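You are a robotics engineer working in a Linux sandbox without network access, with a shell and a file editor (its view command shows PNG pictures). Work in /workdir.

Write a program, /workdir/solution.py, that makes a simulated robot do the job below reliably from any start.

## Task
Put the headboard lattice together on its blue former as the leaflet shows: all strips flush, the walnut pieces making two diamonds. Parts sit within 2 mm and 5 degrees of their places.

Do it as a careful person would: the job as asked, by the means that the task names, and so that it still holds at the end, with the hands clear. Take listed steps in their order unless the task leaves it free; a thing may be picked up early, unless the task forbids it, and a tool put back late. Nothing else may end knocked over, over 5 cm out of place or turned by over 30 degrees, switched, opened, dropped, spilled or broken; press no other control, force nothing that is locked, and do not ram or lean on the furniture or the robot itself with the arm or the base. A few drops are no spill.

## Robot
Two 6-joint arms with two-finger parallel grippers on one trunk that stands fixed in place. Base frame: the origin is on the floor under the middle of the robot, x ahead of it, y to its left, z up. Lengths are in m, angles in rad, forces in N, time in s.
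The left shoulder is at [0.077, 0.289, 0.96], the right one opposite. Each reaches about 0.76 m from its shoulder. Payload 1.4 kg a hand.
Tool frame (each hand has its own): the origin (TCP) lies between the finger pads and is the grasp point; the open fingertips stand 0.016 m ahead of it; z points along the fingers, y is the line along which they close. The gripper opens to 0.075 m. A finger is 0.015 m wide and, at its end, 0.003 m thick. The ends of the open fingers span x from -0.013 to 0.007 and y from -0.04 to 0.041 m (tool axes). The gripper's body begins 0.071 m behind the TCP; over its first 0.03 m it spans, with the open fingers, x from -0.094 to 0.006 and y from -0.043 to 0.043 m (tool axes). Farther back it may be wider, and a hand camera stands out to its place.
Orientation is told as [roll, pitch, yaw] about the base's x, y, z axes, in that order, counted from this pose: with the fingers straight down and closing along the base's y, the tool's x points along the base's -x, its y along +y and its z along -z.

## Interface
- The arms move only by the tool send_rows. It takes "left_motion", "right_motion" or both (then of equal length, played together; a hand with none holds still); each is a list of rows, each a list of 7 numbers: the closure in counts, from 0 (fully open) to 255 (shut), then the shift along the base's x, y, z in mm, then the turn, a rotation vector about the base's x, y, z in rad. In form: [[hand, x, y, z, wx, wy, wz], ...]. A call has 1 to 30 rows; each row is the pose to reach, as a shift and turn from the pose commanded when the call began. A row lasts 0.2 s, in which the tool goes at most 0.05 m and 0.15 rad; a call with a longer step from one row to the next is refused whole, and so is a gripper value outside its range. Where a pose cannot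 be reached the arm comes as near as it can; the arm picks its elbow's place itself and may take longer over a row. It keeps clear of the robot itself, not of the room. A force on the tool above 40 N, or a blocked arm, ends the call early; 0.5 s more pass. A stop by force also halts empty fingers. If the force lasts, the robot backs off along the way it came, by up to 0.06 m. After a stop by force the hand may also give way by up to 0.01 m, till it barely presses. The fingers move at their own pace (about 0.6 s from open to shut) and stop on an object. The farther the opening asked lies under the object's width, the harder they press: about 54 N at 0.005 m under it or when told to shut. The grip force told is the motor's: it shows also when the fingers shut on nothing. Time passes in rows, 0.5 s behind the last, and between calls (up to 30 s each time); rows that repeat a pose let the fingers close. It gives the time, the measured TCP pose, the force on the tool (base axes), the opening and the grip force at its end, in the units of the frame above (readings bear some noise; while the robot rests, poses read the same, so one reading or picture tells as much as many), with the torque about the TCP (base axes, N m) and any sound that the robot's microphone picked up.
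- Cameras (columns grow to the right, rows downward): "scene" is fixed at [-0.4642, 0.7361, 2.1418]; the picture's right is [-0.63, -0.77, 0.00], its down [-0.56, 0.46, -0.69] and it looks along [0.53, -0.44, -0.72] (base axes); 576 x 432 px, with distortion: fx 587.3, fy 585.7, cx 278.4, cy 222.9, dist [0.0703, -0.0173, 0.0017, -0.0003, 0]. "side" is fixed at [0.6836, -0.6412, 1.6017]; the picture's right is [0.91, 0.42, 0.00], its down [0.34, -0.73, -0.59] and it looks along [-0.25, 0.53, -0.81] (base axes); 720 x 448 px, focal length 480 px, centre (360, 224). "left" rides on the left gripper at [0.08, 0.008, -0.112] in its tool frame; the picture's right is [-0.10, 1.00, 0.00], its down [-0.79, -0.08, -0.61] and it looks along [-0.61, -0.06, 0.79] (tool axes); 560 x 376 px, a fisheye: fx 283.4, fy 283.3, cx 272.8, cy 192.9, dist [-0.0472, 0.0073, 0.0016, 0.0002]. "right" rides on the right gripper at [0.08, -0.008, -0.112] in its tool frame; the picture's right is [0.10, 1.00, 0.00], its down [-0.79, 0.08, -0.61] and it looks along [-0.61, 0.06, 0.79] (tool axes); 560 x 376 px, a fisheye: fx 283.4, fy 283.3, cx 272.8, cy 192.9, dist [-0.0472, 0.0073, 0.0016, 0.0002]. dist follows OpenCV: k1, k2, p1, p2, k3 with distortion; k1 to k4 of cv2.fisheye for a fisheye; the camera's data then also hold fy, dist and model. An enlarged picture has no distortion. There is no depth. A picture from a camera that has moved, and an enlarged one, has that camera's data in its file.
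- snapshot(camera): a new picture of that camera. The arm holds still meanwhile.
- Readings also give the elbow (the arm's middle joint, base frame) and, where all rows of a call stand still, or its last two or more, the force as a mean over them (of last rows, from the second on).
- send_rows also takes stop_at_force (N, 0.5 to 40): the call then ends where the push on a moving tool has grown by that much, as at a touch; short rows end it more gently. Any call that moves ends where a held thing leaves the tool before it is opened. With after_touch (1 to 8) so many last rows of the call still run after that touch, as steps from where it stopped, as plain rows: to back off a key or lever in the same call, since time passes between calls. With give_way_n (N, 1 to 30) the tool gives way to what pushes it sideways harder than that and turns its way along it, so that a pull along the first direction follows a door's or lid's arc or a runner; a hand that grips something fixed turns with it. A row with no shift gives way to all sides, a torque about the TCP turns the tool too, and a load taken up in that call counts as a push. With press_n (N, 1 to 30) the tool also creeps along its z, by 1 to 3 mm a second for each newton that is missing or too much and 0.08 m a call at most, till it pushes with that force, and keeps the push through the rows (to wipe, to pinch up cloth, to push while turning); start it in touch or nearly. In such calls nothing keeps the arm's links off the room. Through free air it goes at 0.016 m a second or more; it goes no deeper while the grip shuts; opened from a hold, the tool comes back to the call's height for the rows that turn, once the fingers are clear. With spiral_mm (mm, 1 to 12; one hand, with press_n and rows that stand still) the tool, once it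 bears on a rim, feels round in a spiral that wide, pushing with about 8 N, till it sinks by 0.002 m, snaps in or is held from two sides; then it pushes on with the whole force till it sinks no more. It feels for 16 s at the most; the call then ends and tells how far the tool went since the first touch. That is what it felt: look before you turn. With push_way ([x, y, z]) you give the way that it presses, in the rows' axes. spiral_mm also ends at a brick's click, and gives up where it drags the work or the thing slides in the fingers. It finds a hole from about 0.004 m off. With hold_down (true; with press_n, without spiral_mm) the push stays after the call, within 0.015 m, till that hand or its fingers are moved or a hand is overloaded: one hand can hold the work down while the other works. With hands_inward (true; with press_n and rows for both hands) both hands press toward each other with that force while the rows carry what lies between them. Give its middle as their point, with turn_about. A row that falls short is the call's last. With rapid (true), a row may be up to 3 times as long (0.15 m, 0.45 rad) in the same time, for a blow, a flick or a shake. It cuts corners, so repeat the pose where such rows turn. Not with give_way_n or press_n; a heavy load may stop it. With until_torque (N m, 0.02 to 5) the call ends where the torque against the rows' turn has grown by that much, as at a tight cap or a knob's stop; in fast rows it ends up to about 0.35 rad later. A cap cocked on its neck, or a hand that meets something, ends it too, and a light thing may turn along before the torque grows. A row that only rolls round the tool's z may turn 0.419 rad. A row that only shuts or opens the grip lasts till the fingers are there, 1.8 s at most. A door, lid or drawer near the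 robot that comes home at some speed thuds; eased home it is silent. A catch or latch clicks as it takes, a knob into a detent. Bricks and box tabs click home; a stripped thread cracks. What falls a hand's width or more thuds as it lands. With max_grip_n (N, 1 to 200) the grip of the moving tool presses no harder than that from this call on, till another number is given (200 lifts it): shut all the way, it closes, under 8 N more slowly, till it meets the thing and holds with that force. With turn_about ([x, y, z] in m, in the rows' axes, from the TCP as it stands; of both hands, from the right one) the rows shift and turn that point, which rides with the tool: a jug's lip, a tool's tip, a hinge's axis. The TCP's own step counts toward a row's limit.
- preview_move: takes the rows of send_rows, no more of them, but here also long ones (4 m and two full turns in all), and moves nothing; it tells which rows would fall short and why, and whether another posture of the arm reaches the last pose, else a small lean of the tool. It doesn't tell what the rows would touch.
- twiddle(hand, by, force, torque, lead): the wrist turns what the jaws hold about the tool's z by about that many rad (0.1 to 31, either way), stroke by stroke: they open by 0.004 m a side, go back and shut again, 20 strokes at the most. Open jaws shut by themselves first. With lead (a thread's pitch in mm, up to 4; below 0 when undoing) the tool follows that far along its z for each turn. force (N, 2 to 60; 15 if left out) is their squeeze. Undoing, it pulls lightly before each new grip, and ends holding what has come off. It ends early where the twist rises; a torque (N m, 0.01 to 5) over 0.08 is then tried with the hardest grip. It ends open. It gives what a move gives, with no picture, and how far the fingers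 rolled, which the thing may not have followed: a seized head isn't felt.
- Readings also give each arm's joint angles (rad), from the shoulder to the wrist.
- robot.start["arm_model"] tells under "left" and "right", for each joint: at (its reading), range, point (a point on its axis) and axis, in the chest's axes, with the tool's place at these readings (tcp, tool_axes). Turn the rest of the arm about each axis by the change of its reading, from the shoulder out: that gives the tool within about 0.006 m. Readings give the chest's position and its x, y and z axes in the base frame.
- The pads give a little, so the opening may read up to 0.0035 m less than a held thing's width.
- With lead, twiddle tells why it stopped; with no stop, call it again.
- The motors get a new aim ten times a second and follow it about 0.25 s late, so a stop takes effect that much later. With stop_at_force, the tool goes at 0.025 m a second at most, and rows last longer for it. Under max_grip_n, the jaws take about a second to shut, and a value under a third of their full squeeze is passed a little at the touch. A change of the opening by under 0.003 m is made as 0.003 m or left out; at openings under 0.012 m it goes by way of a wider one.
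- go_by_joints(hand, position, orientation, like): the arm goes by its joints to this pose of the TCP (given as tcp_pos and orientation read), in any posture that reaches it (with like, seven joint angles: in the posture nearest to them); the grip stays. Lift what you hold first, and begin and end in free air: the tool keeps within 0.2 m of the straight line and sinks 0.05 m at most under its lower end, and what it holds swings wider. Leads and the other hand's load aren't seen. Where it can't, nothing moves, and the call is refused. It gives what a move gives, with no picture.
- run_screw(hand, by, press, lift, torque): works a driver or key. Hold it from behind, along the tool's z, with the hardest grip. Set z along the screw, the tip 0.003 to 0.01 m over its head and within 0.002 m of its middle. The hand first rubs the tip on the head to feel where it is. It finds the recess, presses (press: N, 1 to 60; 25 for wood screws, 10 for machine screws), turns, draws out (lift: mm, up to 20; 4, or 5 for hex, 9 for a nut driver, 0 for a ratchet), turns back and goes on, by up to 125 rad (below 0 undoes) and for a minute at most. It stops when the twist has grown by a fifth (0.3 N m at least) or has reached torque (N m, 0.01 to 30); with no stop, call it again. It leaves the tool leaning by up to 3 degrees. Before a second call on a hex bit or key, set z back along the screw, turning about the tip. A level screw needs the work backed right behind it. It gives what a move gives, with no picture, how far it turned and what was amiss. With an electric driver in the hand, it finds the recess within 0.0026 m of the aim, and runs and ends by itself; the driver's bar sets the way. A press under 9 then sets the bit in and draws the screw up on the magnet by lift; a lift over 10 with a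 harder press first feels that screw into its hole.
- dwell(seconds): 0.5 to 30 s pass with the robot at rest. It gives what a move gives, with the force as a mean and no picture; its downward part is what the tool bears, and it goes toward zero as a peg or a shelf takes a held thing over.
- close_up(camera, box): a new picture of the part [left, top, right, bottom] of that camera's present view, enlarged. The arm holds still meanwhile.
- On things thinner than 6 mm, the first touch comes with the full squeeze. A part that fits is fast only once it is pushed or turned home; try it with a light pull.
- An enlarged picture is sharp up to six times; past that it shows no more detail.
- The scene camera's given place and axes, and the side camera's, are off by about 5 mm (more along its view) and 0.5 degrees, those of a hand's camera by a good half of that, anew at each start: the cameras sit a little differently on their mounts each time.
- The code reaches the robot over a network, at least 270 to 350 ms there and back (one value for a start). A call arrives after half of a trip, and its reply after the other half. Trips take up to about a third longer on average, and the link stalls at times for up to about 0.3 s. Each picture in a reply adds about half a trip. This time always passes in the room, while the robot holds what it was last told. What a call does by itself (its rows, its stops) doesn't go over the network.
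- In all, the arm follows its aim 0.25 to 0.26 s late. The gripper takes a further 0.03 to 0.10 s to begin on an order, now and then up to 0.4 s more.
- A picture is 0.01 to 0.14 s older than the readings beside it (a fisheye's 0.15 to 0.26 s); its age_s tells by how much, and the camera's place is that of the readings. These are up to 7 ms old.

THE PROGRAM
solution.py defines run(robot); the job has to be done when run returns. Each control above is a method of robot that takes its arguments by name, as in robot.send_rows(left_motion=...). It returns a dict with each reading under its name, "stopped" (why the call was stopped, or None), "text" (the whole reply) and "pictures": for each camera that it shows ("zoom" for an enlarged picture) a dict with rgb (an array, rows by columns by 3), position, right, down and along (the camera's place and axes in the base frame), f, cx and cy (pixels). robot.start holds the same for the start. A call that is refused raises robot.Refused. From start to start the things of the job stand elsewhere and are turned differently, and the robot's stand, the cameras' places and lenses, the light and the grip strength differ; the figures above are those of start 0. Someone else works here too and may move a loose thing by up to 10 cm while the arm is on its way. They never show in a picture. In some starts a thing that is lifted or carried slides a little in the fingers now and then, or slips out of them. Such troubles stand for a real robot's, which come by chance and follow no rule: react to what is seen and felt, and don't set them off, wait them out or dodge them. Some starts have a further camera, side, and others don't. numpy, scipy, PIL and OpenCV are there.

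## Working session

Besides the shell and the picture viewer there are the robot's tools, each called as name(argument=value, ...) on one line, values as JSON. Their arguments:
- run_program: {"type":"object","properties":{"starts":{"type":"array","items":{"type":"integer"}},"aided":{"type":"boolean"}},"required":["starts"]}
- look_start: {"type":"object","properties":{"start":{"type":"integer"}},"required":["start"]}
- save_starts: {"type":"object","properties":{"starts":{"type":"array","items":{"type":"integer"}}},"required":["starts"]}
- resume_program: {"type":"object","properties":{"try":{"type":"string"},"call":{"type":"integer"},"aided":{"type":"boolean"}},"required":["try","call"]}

Start 0 reads:
clock: 0.0
left_tcp_pos: [0.3171, 0.1033, 0.9637]
left_orientation: [-0.011, -0.004, -0.003]
left_wrist_force: [0.2, 1.0, 0.6]
left_wrist_torque: [-0.02, 0.0, 0.01]
left_gripper_width: 0.075
left_grasp_force: 0.1
left_joint angles: [0.576, 0.332, 0.0, 1.501, 1.302, 1.564, 0.572]
left_elbow: [0.149, 0.2418, 1.2101]
right_tcp_pos: [0.2459, -0.4839, 0.9924]
right_orientation: [-0.019, -0.002, -0.002]
right_wrist_force: [-0.1, 0.1, 0.4]
right_wrist_torque: [0.01, -0.01, -0.02]
right_gripper_width: 0.075
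right_grasp_force: 0.1
right_joint angles: [-0.668, 0.073, 0.0, 1.702, 1.354, 1.585, -0.665]
right_elbow: [0.0911, -0.3239, 1.223]
chest position: [0.0, -0.0, 0.96]
chest axes: [[1.0, 0.0, 0.0], [0.0, 1.0, 0.0], [0.0, 0.0, 1.0]]
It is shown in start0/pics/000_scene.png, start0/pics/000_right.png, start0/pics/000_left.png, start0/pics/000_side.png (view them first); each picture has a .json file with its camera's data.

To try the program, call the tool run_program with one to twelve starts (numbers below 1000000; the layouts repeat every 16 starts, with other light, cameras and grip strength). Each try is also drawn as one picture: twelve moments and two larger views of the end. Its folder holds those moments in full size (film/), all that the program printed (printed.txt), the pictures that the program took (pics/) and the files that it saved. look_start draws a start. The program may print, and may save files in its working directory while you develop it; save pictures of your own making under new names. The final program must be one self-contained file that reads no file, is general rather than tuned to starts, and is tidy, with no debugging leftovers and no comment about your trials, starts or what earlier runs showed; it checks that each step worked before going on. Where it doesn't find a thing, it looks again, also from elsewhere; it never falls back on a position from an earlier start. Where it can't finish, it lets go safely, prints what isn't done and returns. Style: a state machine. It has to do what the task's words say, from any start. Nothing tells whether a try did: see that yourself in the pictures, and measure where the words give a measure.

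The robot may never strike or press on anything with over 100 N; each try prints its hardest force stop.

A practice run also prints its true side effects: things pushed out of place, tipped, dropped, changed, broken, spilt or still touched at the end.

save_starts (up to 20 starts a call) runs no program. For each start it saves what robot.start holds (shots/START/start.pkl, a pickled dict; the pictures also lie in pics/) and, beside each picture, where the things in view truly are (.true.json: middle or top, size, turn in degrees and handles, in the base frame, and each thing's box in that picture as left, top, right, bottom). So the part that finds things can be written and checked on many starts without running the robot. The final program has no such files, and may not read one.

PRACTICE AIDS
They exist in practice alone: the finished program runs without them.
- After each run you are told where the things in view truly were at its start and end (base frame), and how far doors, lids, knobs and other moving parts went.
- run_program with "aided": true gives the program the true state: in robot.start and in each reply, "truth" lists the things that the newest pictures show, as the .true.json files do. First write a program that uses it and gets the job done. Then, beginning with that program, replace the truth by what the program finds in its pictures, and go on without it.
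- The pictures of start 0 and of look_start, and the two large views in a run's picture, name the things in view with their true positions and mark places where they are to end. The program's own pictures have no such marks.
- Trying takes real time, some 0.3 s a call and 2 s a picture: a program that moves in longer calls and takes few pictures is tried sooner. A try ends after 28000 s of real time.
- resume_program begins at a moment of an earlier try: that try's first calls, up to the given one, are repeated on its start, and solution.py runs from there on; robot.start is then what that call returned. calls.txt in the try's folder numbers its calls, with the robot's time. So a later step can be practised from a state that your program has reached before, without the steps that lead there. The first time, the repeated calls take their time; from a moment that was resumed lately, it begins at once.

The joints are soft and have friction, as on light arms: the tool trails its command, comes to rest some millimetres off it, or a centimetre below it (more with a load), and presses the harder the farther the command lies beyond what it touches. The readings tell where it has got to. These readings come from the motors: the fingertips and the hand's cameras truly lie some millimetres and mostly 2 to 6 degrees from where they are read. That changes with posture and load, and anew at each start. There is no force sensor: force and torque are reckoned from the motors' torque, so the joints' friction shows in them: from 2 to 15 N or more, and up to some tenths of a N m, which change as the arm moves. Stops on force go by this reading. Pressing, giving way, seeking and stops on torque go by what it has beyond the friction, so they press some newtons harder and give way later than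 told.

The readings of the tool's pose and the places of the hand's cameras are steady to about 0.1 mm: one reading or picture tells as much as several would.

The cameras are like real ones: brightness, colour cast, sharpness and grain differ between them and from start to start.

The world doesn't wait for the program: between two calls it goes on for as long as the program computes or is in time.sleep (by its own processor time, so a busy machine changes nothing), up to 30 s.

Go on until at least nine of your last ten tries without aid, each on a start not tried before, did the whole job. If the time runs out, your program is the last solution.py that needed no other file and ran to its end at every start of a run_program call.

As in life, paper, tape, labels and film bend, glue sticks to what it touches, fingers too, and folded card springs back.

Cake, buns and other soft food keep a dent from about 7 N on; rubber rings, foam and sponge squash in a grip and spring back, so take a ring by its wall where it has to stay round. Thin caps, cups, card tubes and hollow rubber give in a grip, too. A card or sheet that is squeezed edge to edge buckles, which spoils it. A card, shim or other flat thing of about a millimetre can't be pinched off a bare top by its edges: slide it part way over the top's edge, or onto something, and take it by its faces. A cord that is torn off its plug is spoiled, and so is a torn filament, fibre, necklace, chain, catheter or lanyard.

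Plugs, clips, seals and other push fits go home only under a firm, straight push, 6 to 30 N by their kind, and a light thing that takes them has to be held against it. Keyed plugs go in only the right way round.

```bash
cd /workdir; ls -laR . | head -50; cat start0/pics/*.json; nproc; python3 -V; pip list 2>/dev/null
```

```text
.:
total 16
drwxr-xr-x  4 agent agent 4096 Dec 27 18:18 .
drwxr-xr-x 22 root  root  4096 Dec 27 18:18 ..
drwxr-xr-x  2 agent agent 4096 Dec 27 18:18 pics
drwxr-xr-x  3 agent agent 4096 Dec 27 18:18 start0

./pics:
total 8
drwxr-xr-x 2 agent agent 4096 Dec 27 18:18 .
drwxr-xr-x 4 agent agent 4096 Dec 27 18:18 ..

./start0:
total 12
drwxr-xr-x 3 agent agent 4096 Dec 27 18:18 .
drwxr-xr-x 4 agent agent 4096 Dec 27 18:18 ..
drwxr-xr-x 2 agent agent 4096 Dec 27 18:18 pics

./start0/pics:
total 1700
drwxr-xr-x 2 agent agent   4096 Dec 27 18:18 .
drwxr-xr-x 3 agent agent   4096 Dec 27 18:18 ..
-rw-r--r-- 1 agent agent    274 Jan  1  1970 000_left.json
-rw-r--r-- 1 agent agent 332173 Jan  1  1970 000_left.png
-rw-r--r-- 1 agent agent    275 Jan  1  1970 000_right.json
-rw-r--r-- 1 agent agent 338522 Jan  1  1970 000_right.png
-rw-r--r-- 1 agent agent    278 Jan  1  1970 000_scene.json
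-rw-r--r-- 1 agent agent 430621 Jan  1  1970 000_scene.png
-rw-r--r-- 1 agent agent    195 Jan  1  1970 000_side.json
-rw-r--r-- 1 agent agent 603614 Jan  1  1970 000_side.png
{"position": [0.2365, 0.113, 1.0738], "right": [0.1016, 0.9948, -0.0102], "down": [0.784, -0.0737, 0.6164], "along": [0.6125, -0.0706, -0.7874], "f": 283.4, "cx": 272.8, "cy": 192.9, "fy": 283.3, "dist": [-0.0472, 0.0073, 0.0016, 0.0002], "model": "fisheye", "age_s": 0.195}{"position": [0.1661, -0.4894, 1.1038], "right": [-0.0943, 0.9954, -0.0197], "down": [0.7851, 0.0864, 0.6133], "along": [0.6121, 0.0423, -0.7896], "f": 283.4, "cx": 272.8, "cy": 192.9, "fy": 283.3, "dist": [-0.0472, 0.0073, 0.0016, 0.0002], "model": "fisheye", "age_s": 0.22}{"position": [-0.4642, 0.7361, 2.1418], "right": [-0.6332, -0.774, 0.0], "down": [-0.5598, 0.4579, -0.6906], "along": [0.5346, -0.4373, -0.7232], "f": 587.3, "cx": 278.4, "cy": 222.9, "fy": 585.7, "dist": [0.0703, -0.0173, 0.0017, -0.0003, 0], "model": "radial", "age_s": 0.131}{"position": [0.6836, -0.6412, 1.6017], "right": [0.9054, 0.4245, 0.0], "down": [0.3427, -0.7311, -0.59], "along": [-0.2504, 0.5342, -0.8074], "f": 479.8, "cx": 360.0, "cy": 224.0, "age_s": 0.11}2
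Python 3.13.15
```

View /workdir/start0/pics/000_scene.png

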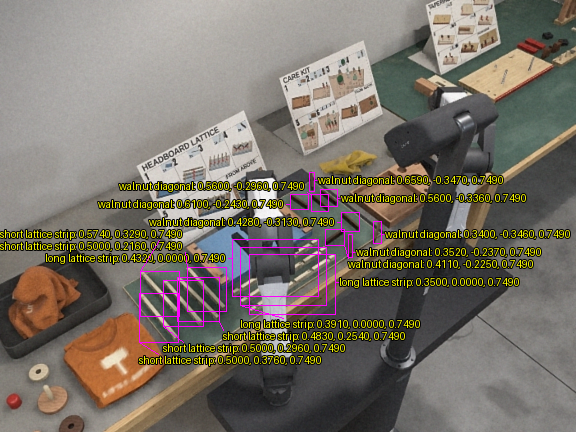

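View /workdir/start0/pics/000_side.png

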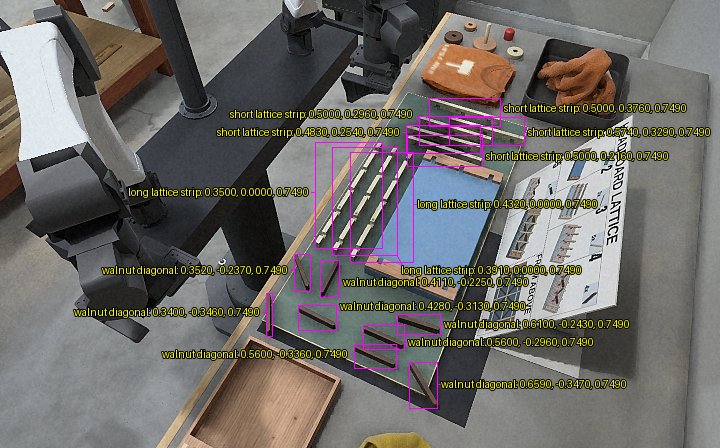

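View /workdir/start0/pics/000_left.png

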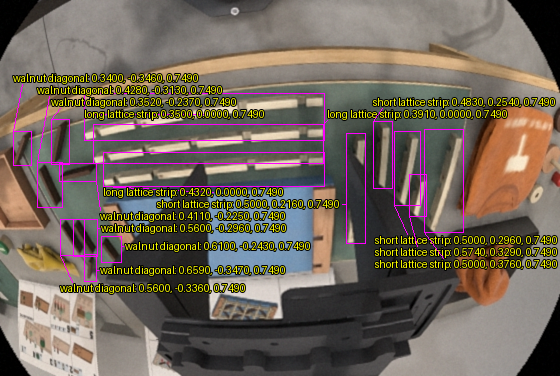

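View /workdir/start0/pics/000_right.png

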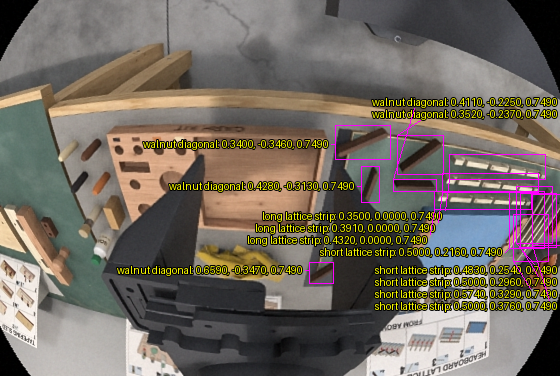

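save_starts(starts=[0,1,2,3,4,5,6,7,8,9,10,11,12,13,14,15])

```text
shots/0: start.pkl, pics/000_scene.true.json, pics/000_right.true.json, pics/000_left.true.json, pics/000_side.true.json
shots/1: start.pkl, pics/000_scene.true.json, pics/000_right.true.json, pics/000_left.true.json, pics/000_side.true.json
shots/2: start.pkl, pics/000_scene.true.json, pics/000_right.true.json, pics/000_left.true.json, pics/000_side.true.json
shots/3: start.pkl, pics/000_scene.true.json, pics/000_right.true.json, pics/000_left.true.json, pics/000_side.true.json
shots/4: start.pkl, pics/000_scene.true.json, pics/000_right.true.json, pics/000_left.true.json, pics/000_side.true.json
shots/5: start.pkl, pics/000_scene.true.json, pics/000_right.true.json, pics/000_left.true.json, pics/000_side.true.json
shots/6: start.pkl, pics/000_scene.true.json, pics/000_right.true.json, pics/000_left.true.json, pics/000_side.true.json
shots/7: start.pkl, pics/000_scene.true.json, pics/000_right.true.json, pics/000_left.true.json, pics/000_side.true.json
shots/8: start.pkl, pics/000_scene.true.json, pics/000_right.true.json, pics/000_left.true.json, pics/000_side.true.json
shots/9: start.pkl, pics/000_scene.true.json, pics/000_right.true.json, pics/000_left.true.json, pics/000_side.true.json
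shots/10: start.pkl, pics/000_scene.true.json, pics/000_right.true.json, pics/000_left.true.json, pics/000_side.true.json
shots/11: start.pkl, pics/000_scene.true.json, pics/000_right.true.json, pics/000_left.true.json, pics/000_side.true.json
shots/12: start.pkl, pics/000_scene.true.json, pics/000_right.true.json, pics/000_left.true.json, pics/000_side.true.json
shots/13: start.pkl, pics/000_scene.true.json, pics/000_right.true.json, pics/000_left.true.json, pics/000_side.true.json
shots/14: start.pkl, pics/000_scene.true.json, pics/000_right.true.json, pics/000_left.true.json, pics/000_side.true.json
shots/15: start.pkl, pics/000_scene.true.json, pics/000_right.true.json, pics/000_left.true.json, pics/000_side.true.json
```

```bash
cd /workdir; ls -R shots | head -40; python3 -c "
import numpy, scipy, cv2, PIL; print(numpy.__version__, scipy.__version__, cv2.__version__, PIL.__version__)"; free -g; python3 -c "import matplotlib" ; python3 -c "import torch"; python3 -c "import sklearn"; python3 -c "import numba"; which gcc g++ cc
```

```text
shots:
0
1
10
11
12
13
14
15
2
3
4
5
6
7
8
9

shots/0:
pics
start.pkl

shots/0/pics:
000_left.json
000_left.png
000_left.true.json
000_right.json
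000_right.png
000_right.true.json
000_scene.json
000_scene.png
000_scene.true.json
000_side.json
000_side.png
000_side.true.json

shots/1:
pics
start.pkl

2.3.5 1.16.1 4.12.0 12.3.0
               total        used        free      shared  buff/cache   available
Mem:               3           0           3           0           0           3
Swap:              0           0           0Traceback (most recent call last):
  File "<string>", line 1, in <module>
    import matplotlib
ModuleNotFoundError: No module named 'matplotlib'
Traceback (most recent call last):
  File "<string>", line 1, in <module>
    import torch
ModuleNotFoundError: No module named 'torch'
Traceback (most recent call last):
  File "<string>", line 1, in <module>
    import sklearn
ModuleNotFoundError: No module named 'sklearn'
Traceback (most recent call last):
  File "<string>", line 1, in <module>
    import numba
ModuleNotFoundError: No module named 'numba'
which: no gcc in (/usr/local/sbin:/usr/local/bin:/usr/sbin:/usr/bin:/sbin:/bin)
which: no g++ in (/usr/local/sbin:/usr/local/bin:/usr/sbin:/usr/bin:/sbin:/bin)
which: no cc in (/usr/local/sbin:/usr/local/bin:/usr/sbin:/usr/bin:/sbin:/bin)
```

```bash
cd /workdir; cat shots/0/pics/000_side.true.json; echo; python3 -c "
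import pickle
d=pickle.load(open('shots/0/start.pkl','rb'))
for k,v in d.items():
    if k=='pictures':
        for c,p in v.items(): print(c,{a:(b if a!='rgb' else b.shape) for a,b in p.items()})
    else: print(k,':',v)
"
```

```text
{"time_s": 0.0, "things": [{"name": "long lattice strip", "centre": [0.35, 0.0, 0.749], "size": [0.33, 0.01, 0.02], "yaw": -90.0, "tilt": 0, "foot_top_z": [0.739, 0.759], "box": [315, 142, 382, 248]}, {"name": "long lattice strip", "centre": [0.391, 0.0, 0.749], "size": [0.33, 0.01, 0.02], "yaw": -90.0, "tilt": 0, "foot_top_z": [0.739, 0.759], "box": [332, 147, 397, 255]}, {"name": "long lattice strip", "centre": [0.432, 0.0, 0.749], "size": [0.33, 0.01, 0.02], "yaw": -90.0, "tilt": 0, "foot_top_z": [0.739, 0.759], "box": [350, 152, 413, 262]}, {"name": "short lattice strip", "centre": [0.5, 0.216, 0.749], "size": [0.01, 0.19, 0.02], "yaw": -90.0, "tilt": 0, "foot_top_z": [0.739, 0.759], "box": [407, 135, 482, 166]}, {"name": "short lattice strip", "centre": [0.483, 0.254, 0.749], "size": [0.01, 0.19, 0.02], "yaw": 93.0, "tilt": 0, "foot_top_z": [0.739, 0.759], "box": [406, 125, 480, 153]}, {"name": "short lattice strip", "centre": [0.5, 0.296, 0.749], "size": [0.01, 0.19, 0.02], "yaw": -90.0, "tilt": 0, "foot_top_z": [0.739, 0.759], "box": [419, 116, 492, 145]}, {"name": "short lattice strip", "centre": [0.574, 0.329, 0.749], "size": [0.01, 0.19, 0.02], "yaw": -88.0, "tilt": 0, "foot_top_z": [0.739, 0.759], "box": [449, 117, 524, 145]}, {"name": "short lattice strip", "centre": [0.5, 0.376, 0.749], "size": [0.01, 0.19, 0.02], "yaw": -90.0, "tilt": 0, "foot_top_z": [0.739, 0.759], "box": [429, 98, 500, 126]}, {"name": "walnut diagonal", "centre": [0.352, -0.237, 0.749], "size": [0.084, 0.008, 0.02], "yaw": -43.0, "tilt": 0, "foot_top_z":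 [0.739, 0.759], "box": [294, 254, 310, 291]}, {"name": "walnut diagonal", "centre": [0.659, -0.347, 0.749], "size": [0.084, 0.008, 0.02], "yaw": 143.0, "tilt": 0, "foot_top_z": [0.739, 0.759], "box": [409, 362, 437, 408]}, {"name": "walnut diagonal", "centre": [0.428, -0.313, 0.749], "size": [0.084, 0.008, 0.02], "yaw": 177.0, "tilt": 0, "foot_top_z": [0.739, 0.759], "box": [298, 305, 336, 330]}, {"name": "walnut diagonal", "centre": [0.34, -0.346, 0.749], "size": [0.084, 0.008, 0.02], "yaw": 122.0, "tilt": 0, "foot_top_z": [0.739, 0.759], "box": [266, 293, 272, 336]}, {"name": "walnut diagonal", "centre": [0.411, -0.225, 0.749], "size": [0.084, 0.008, 0.02], "yaw": -87.0, "tilt": 0, "foot_top_z": [0.739, 0.759], "box": [320, 260, 339, 297]}, {"name": "walnut diagonal", "centre": [0.61, -0.243, 0.749], "size": [0.084, 0.008, 0.02], "yaw": 6.0, "tilt": 0, "foot_top_z": [0.739, 0.759], "box": [397, 314, 440, 334]}, {"name": "walnut diagonal", "centre": [0.56, -0.296, 0.749], "size": [0.084, 0.008, 0.02], "yaw": 0.0, "tilt": 0, "foot_top_z": [0.739, 0.759], "box": [363, 325, 404, 349]}, {"name": "walnut diagonal", "centre": [0.56, -0.336, 0.749], "size": [0.084, 0.008, 0.02], "yaw": 0.0, "tilt": 0, "foot_top_z": [0.739, 0.759], "box": [354, 344, 396, 368]}]}
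stopped : None
text : clock: 0.0
left_tcp_pos: [0.3171, 0.1033, 0.9637]
left_orientation: [-0.011, -0.004, -0.003]
left_wrist_force: [0.2, 1.0, 0.6]
left_wrist_torque: [-0.02, 0.0, 0.01]
left_gripper_width: 0.075
left_grasp_force: 0.1
left_joint angles: [0.576, 0.332, 0.0, 1.501, 1.302, 1.564, 0.572]
left_elbow: [0.149, 0.2418, 1.2101]
right_tcp_pos: [0.2459, -0.4839, 0.9924]
right_orientation: [-0.019, -0.002, -0.002]
right_wrist_force: [-0.1, 0.1, 0.4]
right_wrist_torque: [0.01, -0.01, -0.02]
right_gripper_width: 0.075
right_grasp_force: 0.1
right_joint angles: [-0.668, 0.073, 0.0, 1.702, 1.354, 1.585, -0.665]
right_elbow: [0.0911, -0.3239, 1.223]
chest position: [0.0, -0.0, 0.96]
chest axes: [[1.0, 0.0, 0.0], [0.0, 1.0, 0.0], [0.0, 0.0, 1.0]]
clock : 0.0
left_tcp_pos : [0.3171, 0.1033, 0.9637]
left_orientation : [-0.011, -0.004, -0.003]
left_wrist_force : [0.2, 1.0, 0.6]
left_wrist_torque : [-0.02, 0.0, 0.01]
left_gripper_width : 0.075
left_grasp_force : 0.1
left_joint angles : [0.576, 0.332, 0.0, 1.501, 1.302, 1.564, 0.572]
left_elbow : [0.149, 0.2418, 1.2101]
right_tcp_pos : [0.2459, -0.4839, 0.9924]
right_orientation : [-0.019, -0.002, -0.002]
right_wrist_force : [-0.1, 0.1, 0.4]
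right_wrist_torque : [0.01, -0.01, -0.02]
right_gripper_width : 0.075
right_grasp_force : 0.1
right_joint angles : [-0.668, 0.073, 0.0, 1.702, 1.354, 1.585, -0.665]
right_elbow : [0.0911, -0.3239, 1.223]
chest position : [0.0, -0.0, 0.96]
chest axes : [[1.0, 0.0, 0.0], [0.0, 1.0, 0.0], [0.0, 0.0, 1.0]]
scene {'position': array([-0.4642,  0.7361,  2.1418]), 'right': array([-0.6332, -0.774 ,  0.    ]), 'down': array([-0.5598,  0.4579, -0.6906]), 'along': array([ 0.5346, -0.4373, -0.7232]), 'f': 587.3, 'cx': 278.4, 'cy': 222.9, 'fy': 585.7, 'dist': array([ 0.0703, -0.0173,  0.0017, -0.0003,  0.    ]), 'model': 'radial', 'age_s': 0.131, 'rgb': (432, 576, 3)}
right {'position': array([ 0.1661, -0.4894,  1.1038]), 'right': array([-0.0943,  0.9954, -0.0197]), 'down': array([0.7851, 0.0864, 0.6133]), 'along': array([ 0.6121,  0.0423, -0.7896]), 'f': 283.4, 'cx': 272.8, 'cy': 192.9, 'fy': 283.3, 'dist': array([-0.0472,  0.0073,  0.0016,  0.0002]), 'model': 'fisheye', 'age_s': 0.22, 'rgb': (376, 560, 3)}
left {'position': array([0.2365, 0.113 , 1.0738]), 'right': array([ 0.1016,  0.9948, -0.0102]), 'down': array([ 0.784 , -0.0737,  0.6164]), 'along': array([ 0.6125, -0.0706, -0.7874]), 'f': 283.4, 'cx': 272.8, 'cy': 192.9, 'fy': 283.3, 'dist': array([-0.0472,  0.0073,  0.0016,  0.0002]), 'model': 'fisheye', 'age_s': 0.195, 'rgb': (376, 560, 3)}
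side {'position': array([ 0.6836, -0.6412,  1.6017]), 'right': array([0.9054, 0.4245, 0.    ]), 'down': array([ 0.3427, -0.7311, -0.59  ]), 'along': array([-0.2504,  0.5342, -0.8074]), 'f': 479.8, 'cx': 360.0, 'cy': 224.0, 'age_s': 0.11, 'rgb': (448, 720, 3)}
arm_model : {'left': {'at': [0.57613, 0.33126, 0.0, 1.50116, 1.30149, 1.56416, 0.57299], 'range': [[-2.58309, 3.01942], [-1.53589, 2.05949], [0.0, 0.0], [0.03491, 3.05433], [-1.53589, 1.53589], [0.03491, 3.10669], [-2.05949, 2.05949]], 'point': [[0.06, 0.3, -0.0409], [0.0768, 0.2891, 0.0], [0.0768, 0.2891, 0.0], [0.1488, 0.2423, 0.2496], [0.3602, 0.1049, 0.2442], [0.3938, 0.0831, 0.1705], [0.3608, 0.1043, 0.1349]], 'axis': [[0.0, 0.0, -1.0], [0.5448, 0.8386, 0.0], [0.0, 0.0, 0.0], [0.5448, 0.8386, 0.0], [0.5448, 0.8386, 0.0], [0.8385, -0.5448, 0.0076], [-0.0028, 0.0097, 1.0]], 'slides': [False, False, False, False, False, False, False], 'tcp': [0.3172, 0.1032, 0.0038], 'tool_axes': [[-1.0, 0.0031, -0.0028], [0.0032, 0.9999, -0.0097], [0.0028, -0.0097, -1.0]]}, 'right': {'at': [-0.66776, 0.07243, 0.0, 1.70222, 1.35403, 1.58424, -0.66549], 'range': [[-2.58309, 3.01942], [-1.53589, 2.05949], [0.0, 0.0], [0.03491, 3.05433], [-1.53589, 1.53589], [0.03491, 3.10669], [-2.05949, 2.05949]], 'point': [[0.06, -0.3, -0.0409], [0.0757, -0.3124, 0.0], [0.0757, -0.3124, 0.0], [0.0907, -0.3242, 0.2633], [0.2887, -0.4803, 0.2724], [0.3204, -0.5054, 0.1989], [0.2895, -0.4816, 0.1631]], 'axis': [[0.0, 0.0, 1.0], [0.6192, 0.7852, 0.0], [0.0, 0.0, 0.0], [0.6192, 0.7852, 0.0], [0.6192, 0.7852, 0.0], [-0.7852, 0.6192, -0.0128], [0.0017, -0.0184, -0.9998]], 'slides': [False, False, False, False, False, False, False], 'tcp': [0.2457, -0.4839, 0.0321], 'tool_axes': [[-1.0, 0.0023, -0.0018], [0.0023, 0.9998, -0.0184], [0.0017, -0.0184, -0.9998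]]}}
```

```bash
cd /workdir; mkdir -p v; python3 -c "
import cv2
im=cv2.imread('shots/0/pics/000_side.png'); cv2.imwrite('v/a.png',cv2.resize(im[60:448,240:660],None,fx=3,fy=3,interpolation=cv2.INTER_CUBIC))
"
```

```text
(no output)
```

View /workdir/v/a.png

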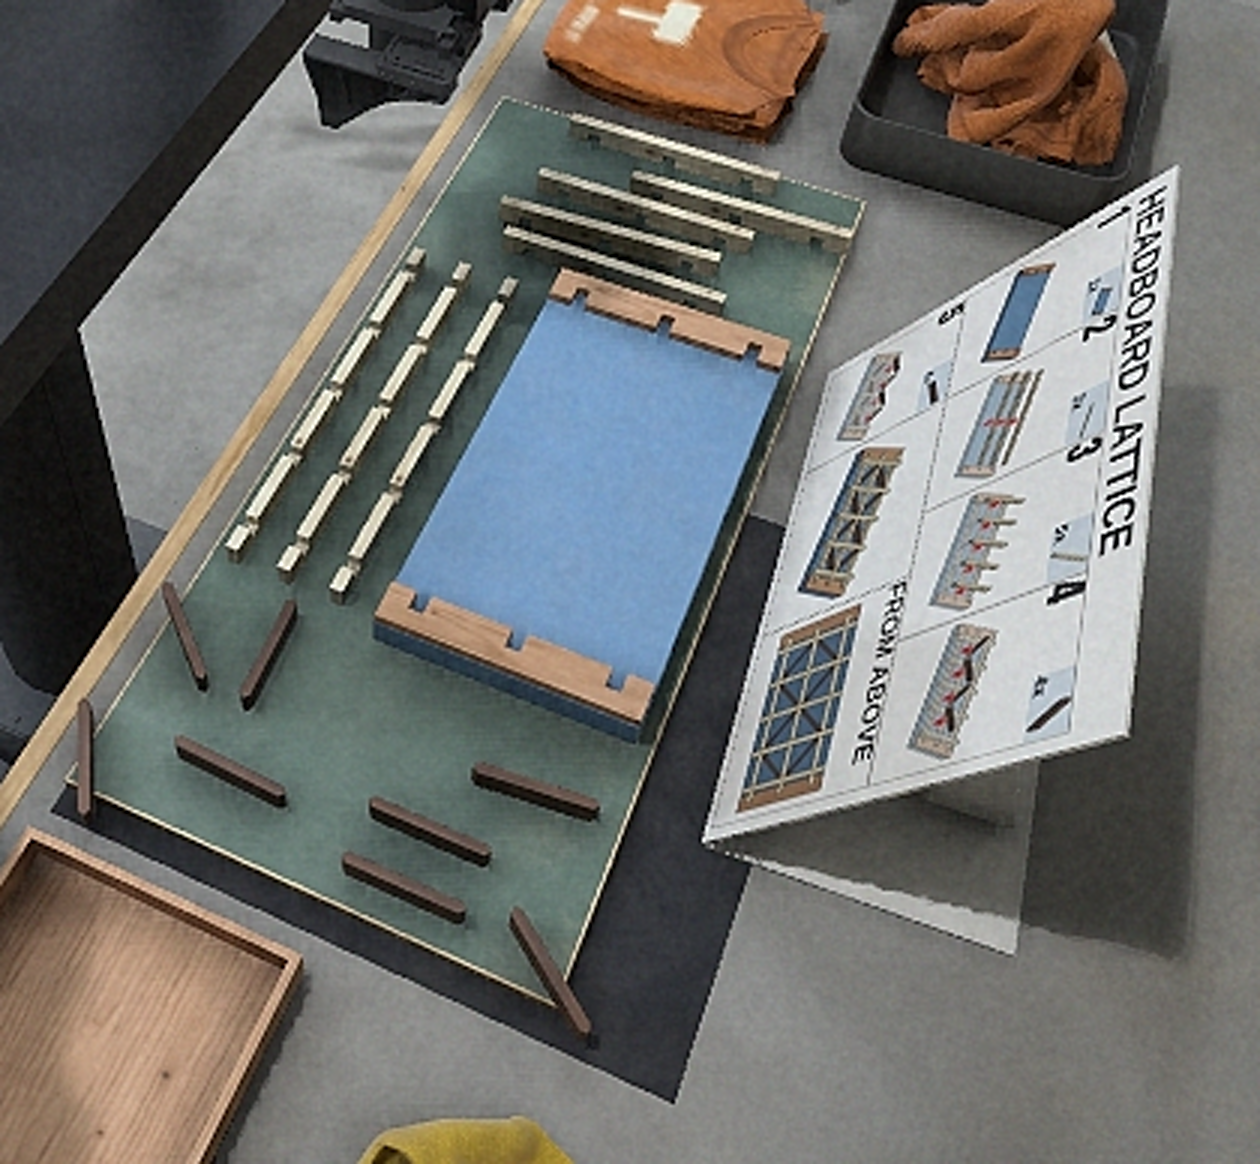

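```bash
cd /workdir; cat > lay.py <<'E'
import json,glob,pickle,numpy as np,cv2
for s in range(16):
    d=pickle.load(open(f'shots/{s}/start.pkl','rb'))
    th={}
    for f in glob.glob(f'shots/{s}/pics/*.true.json'):
        for t in json.load(open(f))['things']:
            th[(t['name'],tuple(t['centre']))]=t
    print('start',s,list(d['pictures']),d['left_tcp_pos'],d['right_tcp_pos'],d['chest position'], np.round(d['chest axes'][0],3))
    for n in sorted(set(k[0] for k in th)):
        print('  ',n,[t['size'] for k,t in th.items() if k[0]==n][0],[(t['centre'],t['yaw']) for k,t in th.items() if k[0]==n])
E
python3 lay.py
```

```text
start 0 ['scene', 'right', 'left', 'side'] [0.3171, 0.1033, 0.9637] [0.2459, -0.4839, 0.9924] [0.0, -0.0, 0.96] [1. 0. 0.]
   long lattice strip [0.33, 0.01, 0.02] [([0.35, 0.0, 0.749], -90.0), ([0.391, 0.0, 0.749], -90.0), ([0.432, 0.0, 0.749], -90.0)]
   short lattice strip [0.01, 0.19, 0.02] [([0.5, 0.216, 0.749], -90.0), ([0.483, 0.254, 0.749], 93.0), ([0.5, 0.296, 0.749], -90.0), ([0.574, 0.329, 0.749], -88.0), ([0.5, 0.376, 0.749], -90.0)]
   walnut diagonal [0.084, 0.008, 0.02] [([0.352, -0.237, 0.749], -43.0), ([0.659, -0.347, 0.749], 143.0), ([0.428, -0.313, 0.749], 177.0), ([0.34, -0.346, 0.749], 122.0), ([0.411, -0.225, 0.749], -87.0), ([0.61, -0.243, 0.749], 6.0), ([0.56, -0.296, 0.749], 0.0), ([0.56, -0.336, 0.749], 0.0)]
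start 1 ['scene', 'right', 'left', 'side'] [0.2767, 0.4384, 0.961] [0.2416, -0.4858, 0.9851] [0.0, -0.0001, 0.9599] [1. 0. 0.]
   long lattice strip [0.33, 0.01, 0.02] [([0.4, 0.0, 0.749], -90.0), ([0.441, 0.0, 0.749], -90.0), ([0.482, 0.0, 0.749], -90.0)]
   short lattice strip [0.01, 0.19, 0.02] [([0.55, 0.216, 0.749], -90.0), ([0.55, 0.256, 0.749], -90.0), ([0.55, 0.296, 0.749], -90.0), ([0.55, 0.336, 0.749], -90.0), ([0.55, 0.376, 0.749], -90.0)]
   walnut diagonal [0.084, 0.008, 0.02] [([0.427, -0.294, 0.749], -89.0), ([0.616, -0.344, 0.749], 9.0), ([0.49, -0.296, 0.749], 0.0), ([0.384, -0.258, 0.749], -82.0), ([0.497, -0.373, 0.734], -4.0), ([0.448, -0.199, 0.749], -9.0), ([0.689, -0.225, 0.749], 171.0), ([0.695, -0.296, 0.749], 6.0)]
start 2 ['scene', 'right', 'left', 'side'] [0.2747, 0.0015, 0.9642] [0.3029, -0.2471, 1.0118] [-0.0001, -0.0001, 0.9599] [1. 0. 0.]
   long lattice strip [0.33, 0.01, 0.02] [([0.242, -0.059, 0.749], 84.0), ([0.291, -0.1, 0.749], -90.0), ([0.332, -0.1, 0.749], -90.0)]
   short lattice strip [0.01, 0.19, 0.02] [([0.4, 0.116, 0.749], -90.0), ([0.4, 0.156, 0.749], -90.0), ([0.4, 0.196, 0.749], -90.0), ([0.4, 0.236, 0.749], -90.0), ([0.4, 0.276, 0.749], -90.0)]
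   walnut diagonal [0.084, 0.008, 0.02] [([0.328, -0.326, 0.749], -34.0), ([0.241, -0.398, 0.749], -141.0), ([0.34, -0.396, 0.749], 0.0), ([0.264, -0.481, 0.734], 176.0), ([0.547, -0.458, 0.749], 127.0), ([0.472, -0.452, 0.749], -44.0), ([0.528, -0.318, 0.749], 176.0), ([0.233, -0.31, 0.749], 161.0)]
start 3 ['scene', 'right', 'left', 'side'] [0.2729, 0.0309, 0.964] [0.2887, -0.1664, 1.0043] [0.0, -0.0001, 0.96] [1. 0. 0.]
   long lattice strip [0.33, 0.01, 0.02] [([0.3, -0.05, 0.749], -90.0), ([0.341, -0.05, 0.749], -90.0), ([0.382, -0.05, 0.749], -90.0)]
   short lattice strip [0.01, 0.19, 0.02] [([0.365, 0.172, 0.749], -96.0), ([0.45, 0.206, 0.749], -90.0), ([0.45, 0.246, 0.749], -90.0), ([0.493, 0.28, 0.749], 86.0), ([0.45, 0.326, 0.749], -90.0)]
   walnut diagonal [0.084, 0.008, 0.02] [([0.39, -0.266, 0.749], 0.0), ([0.39, -0.306, 0.749], 0.0), ([0.485, -0.329, 0.749], 145.0), ([0.362, -0.399, 0.749], 65.0), ([0.51, -0.266, 0.749], 0.0), ([0.607, -0.313, 0.749], 22.0), ([0.499, -0.398, 0.749], -143.0), ([0.279, -0.375, 0.749], 16.0)]
start 4 ['scene', 'right', 'left', 'side'] [0.2936, 0.4109, 0.9626] [0.3155, -0.2395, 1.0028] [0.0001, 0.0003, 0.96] [1. 0. 0.]
   long lattice strip [0.33, 0.01, 0.02] [([0.4, -0.1, 0.749], -90.0), ([0.441, -0.1, 0.749], -90.0), ([0.482, -0.1, 0.749], -90.0)]
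   short lattice strip [0.01, 0.19, 0.02] [([0.508, 0.11, 0.749], 84.0), ([0.55, 0.156, 0.749], -90.0), ([0.55, 0.196, 0.749], -90.0), ([0.55, 0.236, 0.749], -90.0), ([0.55, 0.276, 0.749], -90.0)]
   walnut diagonal [0.084, 0.008, 0.02] [([0.482, -0.359, 0.749], 125.0), ([0.698, -0.448, 0.749], 93.0), ([0.409, -0.427, 0.749], -16.0), ([0.383, -0.317, 0.749], -146.0), ([0.535, -0.359, 0.749], 87.0), ([0.61, -0.356, 0.749], 0.0), ([0.525, -0.458, 0.749], -177.0), ([0.695, -0.341, 0.749], 110.0)]
start 5 ['scene', 'right', 'left', 'side'] [0.2749, 0.0028, 0.9642] [0.2737, -0.2843, 1.0265] [0.0, 0.0002, 0.96] [1. 0. 0.]
   long lattice strip [0.33, 0.01, 0.02] [([0.3, -0.15, 0.749], -90.0), ([0.341, -0.15, 0.749], -90.0), ([0.382, -0.15, 0.749], -90.0)]
   short lattice strip [0.01, 0.19, 0.02] [([0.45, 0.066, 0.749], -90.0), ([0.45, 0.106, 0.749], -90.0), ([0.45, 0.146, 0.749], -90.0), ([0.468, 0.196, 0.749], 89.0), ([0.45, 0.226, 0.749], -90.0)]
   walnut diagonal [0.084, 0.008, 0.02] [([0.39, -0.366, 0.749], 0.0), ([0.39, -0.406, 0.749], 0.0), ([0.572, -0.45, 0.749], 89.0), ([0.513, -0.541, 0.745], 64.0), ([0.51, -0.366, 0.749], 0.0), ([0.466, -0.472, 0.749], -174.0), ([0.356, -0.464, 0.749], 72.0), ([0.269, -0.45, 0.74], 41.0)]
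start 6 ['scene', 'right', 'left', 'side'] [0.2928, 0.1603, 1.0226] [0.3162, -0.1066, 0.9634] [-0.0002, 0.0002, 0.9599] [1. 0. 0.]
   long lattice strip [0.33, 0.01, 0.02] [([0.35, 0.05, 0.749], -90.0), ([0.391, 0.05, 0.749], -90.0), ([0.432, 0.05, 0.749], -90.0)]
   short lattice strip [0.01, 0.19, 0.02] [([0.5, 0.266, 0.749], -90.0), ([0.5, 0.306, 0.749], -90.0), ([0.5, 0.346, 0.749], -90.0), ([0.5, 0.386, 0.749], -90.0), ([0.5, 0.426, 0.749], -90.0)]
   walnut diagonal [0.084, 0.008, 0.02] [([0.377, -0.177, 0.749], 5.0), ([0.588, -0.17, 0.749], 4.0), ([0.353, -0.262, 0.749], -71.0), ([0.471, -0.29, 0.749], 67.0), ([0.566, -0.256, 0.749], -38.0), ([0.56, -0.206, 0.749], 0.0), ([0.561, -0.324, 0.74], 165.0), ([0.646, -0.254, 0.749], 103.0)]
start 7 ['scene', 'right', 'left', 'side'] [0.2682, 0.0485, 0.9643] [0.3405, -0.2488, 0.9633] [-0.0001, -0.0, 0.96] [1. 0. 0.]
   long lattice strip [0.33, 0.01, 0.02] [([0.3, 0.0, 0.749], -90.0), ([0.341, 0.0, 0.749], -90.0), ([0.382, 0.0, 0.749], -90.0)]
   short lattice strip [0.01, 0.19, 0.02] [([0.45, 0.216, 0.749], -90.0), ([0.45, 0.256, 0.749], -90.0), ([0.45, 0.296, 0.749], -90.0), ([0.477, 0.333, 0.749], -92.0), ([0.45, 0.376, 0.749], -90.0)]
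   walnut diagonal [0.084, 0.008, 0.02] [([0.444, -0.238, 0.749], -37.0), ([0.307, -0.254, 0.749], -173.0), ([0.34, -0.206, 0.749], 171.0), ([0.427, -0.292, 0.749], 175.0), ([0.365, -0.368, 0.74], -180.0), ([0.532, -0.388, 0.74], 147.0), ([0.591, -0.247, 0.749], 98.0), ([0.603, -0.363, 0.748], 110.0)]
start 8 ['scene', 'right', 'left', 'side'] [0.3147, 0.1186, 0.9634] [0.2446, -0.4843, 0.9986] [0.0001, 0.0, 0.96] [1. 0. 0.]
   long lattice strip [0.33, 0.01, 0.02] [([0.35, 0.0, 0.749], -90.0), ([0.391, 0.0, 0.749], -90.0), ([0.432, 0.0, 0.749], -90.0)]
   short lattice strip [0.01, 0.19, 0.02] [([0.438, 0.207, 0.749], 95.0), ([0.53, 0.249, 0.749], -86.0), ([0.494, 0.284, 0.749], 90.0), ([0.5, 0.336, 0.749], -90.0), ([0.5, 0.376, 0.749], -90.0)]
   walnut diagonal [0.084, 0.008, 0.02] [([0.444, -0.38, 0.734], 167.0), ([0.618, -0.388, 0.74], 145.0), ([0.356, -0.326, 0.749], 74.0), ([0.644, -0.307, 0.749], 120.0), ([0.355, -0.235, 0.749], -13.0), ([0.491, -0.237, 0.749], 88.0), ([0.458, -0.28, 0.749], 85.0), ([0.557, -0.292, 0.749], -107.0)]
start 9 ['scene', 'right', 'left', 'side'] [0.2744, 0.013, 0.9641] [0.2716, -0.2859, 1.0066] [0.0, -0.0001, 0.96] [1. 0. 0.]
   long lattice strip [0.33, 0.01, 0.02] [([0.35, -0.1, 0.749], -90.0), ([0.391, -0.1, 0.749], -90.0), ([0.432, -0.1, 0.749], -90.0)]
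   short lattice strip [0.01, 0.19, 0.02] [([0.462, 0.107, 0.749], 95.0), ([0.446, 0.163, 0.749], -85.0), ([0.5, 0.196, 0.749], -90.0), ([0.5, 0.236, 0.749], -90.0), ([0.53, 0.275, 0.749], 94.0)]
   walnut diagonal [0.084, 0.008, 0.02] [([0.469, -0.387, 0.749], 35.0), ([0.536, -0.349, 0.749], -93.0), ([0.737, -0.402, 0.74], -40.0), ([0.338, -0.439, 0.749], -143.0), ([0.341, -0.373, 0.749], 153.0), ([0.654, -0.394, 0.749], -75.0), ([0.338, -0.313, 0.749], 29.0), ([0.441, -0.476, 0.734], 175.0)]
start 10 ['scene', 'right', 'left', 'side'] [0.2675, 0.0653, 0.9633] [0.3277, -0.2201, 0.9637] [-0.0001, -0.0, 0.9601] [1. 0. 0.]
   long lattice strip [0.33, 0.01, 0.02] [([0.25, -0.05, 0.749], -90.0), ([0.291, -0.05, 0.749], -90.0), ([0.332, -0.05, 0.749], -90.0)]
   short lattice strip [0.01, 0.19, 0.02] [([0.4, 0.166, 0.749], -90.0), ([0.4, 0.206, 0.749], -90.0), ([0.4, 0.246, 0.749], -90.0), ([0.332, 0.289, 0.749], 97.0), ([0.4, 0.326, 0.749], -90.0)]
   walnut diagonal [0.084, 0.008, 0.02] [([0.302, -0.392, 0.749], 97.0), ([0.48, -0.424, 0.74], -7.0), ([0.238, -0.348, 0.749], 173.0), ([0.345, -0.358, 0.749], 72.0), ([0.268, -0.279, 0.749], -86.0), ([0.51, -0.285, 0.749], -86.0), ([0.387, -0.339, 0.749], -102.0), ([0.444, -0.252, 0.749], -177.0)]
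start 11 ['scene', 'right', 'left', 'side'] [0.2874, 0.4182, 0.9624] [0.2224, -0.5042, 0.9626] [-0.0001, -0.0001, 0.96] [1. 0. 0.]
   long lattice strip [0.33, 0.01, 0.02] [([0.404, -0.215, 0.749], 87.0), ([0.441, -0.05, 0.749], -90.0), ([0.482, -0.05, 0.749], -90.0)]
   short lattice strip [0.01, 0.19, 0.02] [([0.55, 0.166, 0.749], -90.0), ([0.55, 0.206, 0.749], -90.0), ([0.55, 0.246, 0.749], -90.0), ([0.55, 0.286, 0.749], -90.0), ([0.55, 0.326, 0.749], -90.0)]
   walnut diagonal [0.084, 0.008, 0.02] [([0.49, -0.266, 0.749], 0.0), ([0.49, -0.306, 0.749], 0.0), ([0.49, -0.346, 0.749], 0.0), ([0.486, -0.431, 0.74], -179.0), ([0.619, -0.271, 0.749], 20.0), ([0.61, -0.306, 0.749], 0.0), ([0.61, -0.346, 0.749], 0.0), ([0.651, -0.43, 0.739], -146.0)]
start 12 ['scene', 'right', 'left', 'side'] [0.3492, 0.1859, 0.9635] [0.2652, -0.4579, 0.991] [0.0, 0.0002, 0.9599] [1. 0. 0.]
   long lattice strip [0.33, 0.01, 0.02] [([0.4, 0.05, 0.749], -90.0), ([0.441, 0.05, 0.749], -90.0), ([0.482, 0.05, 0.749], -90.0)]
   short lattice strip [0.01, 0.19, 0.02] [([0.55, 0.266, 0.749], -90.0), ([0.55, 0.306, 0.749], -90.0), ([0.55, 0.346, 0.749], -90.0), ([0.55, 0.386, 0.749], -90.0), ([0.55, 0.426, 0.749], -90.0)]
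   walnut diagonal [0.084, 0.008, 0.02] [([0.428, -0.135, 0.749], 0.0), ([0.502, -0.185, 0.749], 43.0), ([0.558, -0.197, 0.749], 92.0), ([0.426, -0.244, 0.749], 91.0), ([0.615, -0.2, 0.749], 47.0), ([0.703, -0.189, 0.749], 45.0), ([0.652, -0.29, 0.749], 37.0), ([0.555, -0.286, 0.749], 29.0)]
start 13 ['scene', 'right', 'left', 'side'] [0.2728, 0.0281, 0.9639] [0.2001, -0.5237, 0.9625] [-0.0001, 0.0001, 0.9601] [1. 0. 0.]
   long lattice strip [0.33, 0.01, 0.02] [([0.359, -0.309, 0.749], 89.0), ([0.391, -0.1, 0.749], -90.0), ([0.432, -0.1, 0.749], -90.0)]
   short lattice strip [0.01, 0.19, 0.02] [([0.5, 0.116, 0.749], -90.0), ([0.5, 0.156, 0.749], -90.0), ([0.5, 0.196, 0.749], -90.0), ([0.53, 0.241, 0.749], -88.0), ([0.5, 0.276, 0.749], -90.0)]
   walnut diagonal [0.084, 0.008, 0.02] [([0.44, -0.316, 0.749], 0.0), ([0.506, -0.348, 0.749], -169.0), ([0.43, -0.419, 0.749], -174.0), ([0.51, -0.472, 0.734], 2.0), ([0.584, -0.375, 0.749], -78.0), ([0.653, -0.351, 0.749], 136.0), ([0.66, -0.46, 0.743], 81.0), ([0.56, -0.436, 0.749], 0.0)]
start 14 ['scene', 'right', 'left', 'side'] [0.2998, 0.3963, 0.9611] [0.2956, -0.2616, 1.0286] [0.0001, 0.0, 0.96] [1. 0. 0.]
   long lattice strip [0.33, 0.01, 0.02] [([0.35, -0.1, 0.749], -90.0), ([0.391, -0.1, 0.749], -90.0), ([0.432, -0.1, 0.749], -90.0)]
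   short lattice strip [0.01, 0.19, 0.02] [([0.5, 0.116, 0.749], -90.0), ([0.5, 0.156, 0.749], -90.0), ([0.5, 0.196, 0.749], -90.0), ([0.5, 0.236, 0.749], -90.0), ([0.5, 0.276, 0.749], -90.0)]
   walnut diagonal [0.084, 0.008, 0.02] [([0.403, -0.433, 0.749], 177.0), ([0.475, -0.47, 0.74], -3.0), ([0.47, -0.36, 0.749], -48.0), ([0.374, -0.47, 0.74], 180.0), ([0.582, -0.332, 0.749], -5.0), ([0.596, -0.375, 0.749], 1.0), ([0.351, -0.367, 0.749], 105.0), ([0.631, -0.483, 0.745], -53.0)]
start 15 ['scene', 'right', 'left', 'side'] [0.2733, 0.0249, 0.9642] [0.3276, -0.3527, 0.9636] [-0.0001, 0.0, 0.9601] [1. 0. 0.]
   long lattice strip [0.33, 0.01, 0.02] [([0.3, -0.1, 0.749], -90.0), ([0.341, -0.1, 0.749], -90.0), ([0.382, -0.1, 0.749], -90.0)]
   short lattice strip [0.01, 0.19, 0.02] [([0.45, 0.116, 0.749], -90.0), ([0.45, 0.156, 0.749], -90.0), ([0.561, 0.194, 0.749], 93.0), ([0.45, 0.236, 0.749], -90.0), ([0.45, 0.276, 0.749], -90.0)]
   walnut diagonal [0.084, 0.008, 0.02] [([0.609, -0.345, 0.749], 43.0), ([0.3, -0.476, 0.74], -167.0), ([0.39, -0.396, 0.749], 0.0), ([0.313, -0.393, 0.749], 88.0), ([0.51, -0.316, 0.749], 0.0), ([0.473, -0.385, 0.749], -55.0), ([0.458, -0.474, 0.74], 1.0), ([0.567, -0.445, 0.749], 65.0)]
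```

```bash
cd /workdir; python3 -c "
import cv2,numpy as np
ims=[cv2.imread(f'shots/{s}/pics/000_scene.png') for s in range(16)]
print([i.shape for i in ims])
ims=[cv2.resize(i,(576,432)) for i in ims]
for k in range(2):
  a=ims[8*k:8*k+8]+[np.zeros_like(ims[0])]
  cv2.imwrite(f'v/m{k}.png',np.vstack([np.hstack(a[3*r:3*r+3]) for r in range(3)]))
"
```

```text
[(432, 576, 3), (432, 576, 3), (432, 576, 3), (432, 576, 3), (432, 576, 3), (432, 576, 3), (432, 576, 3), (432, 576, 3), (432, 576, 3), (432, 576, 3), (432, 576, 3), (432, 576, 3), (432, 576, 3), (432, 576, 3), (432, 576, 3), (432, 576, 3)]
```

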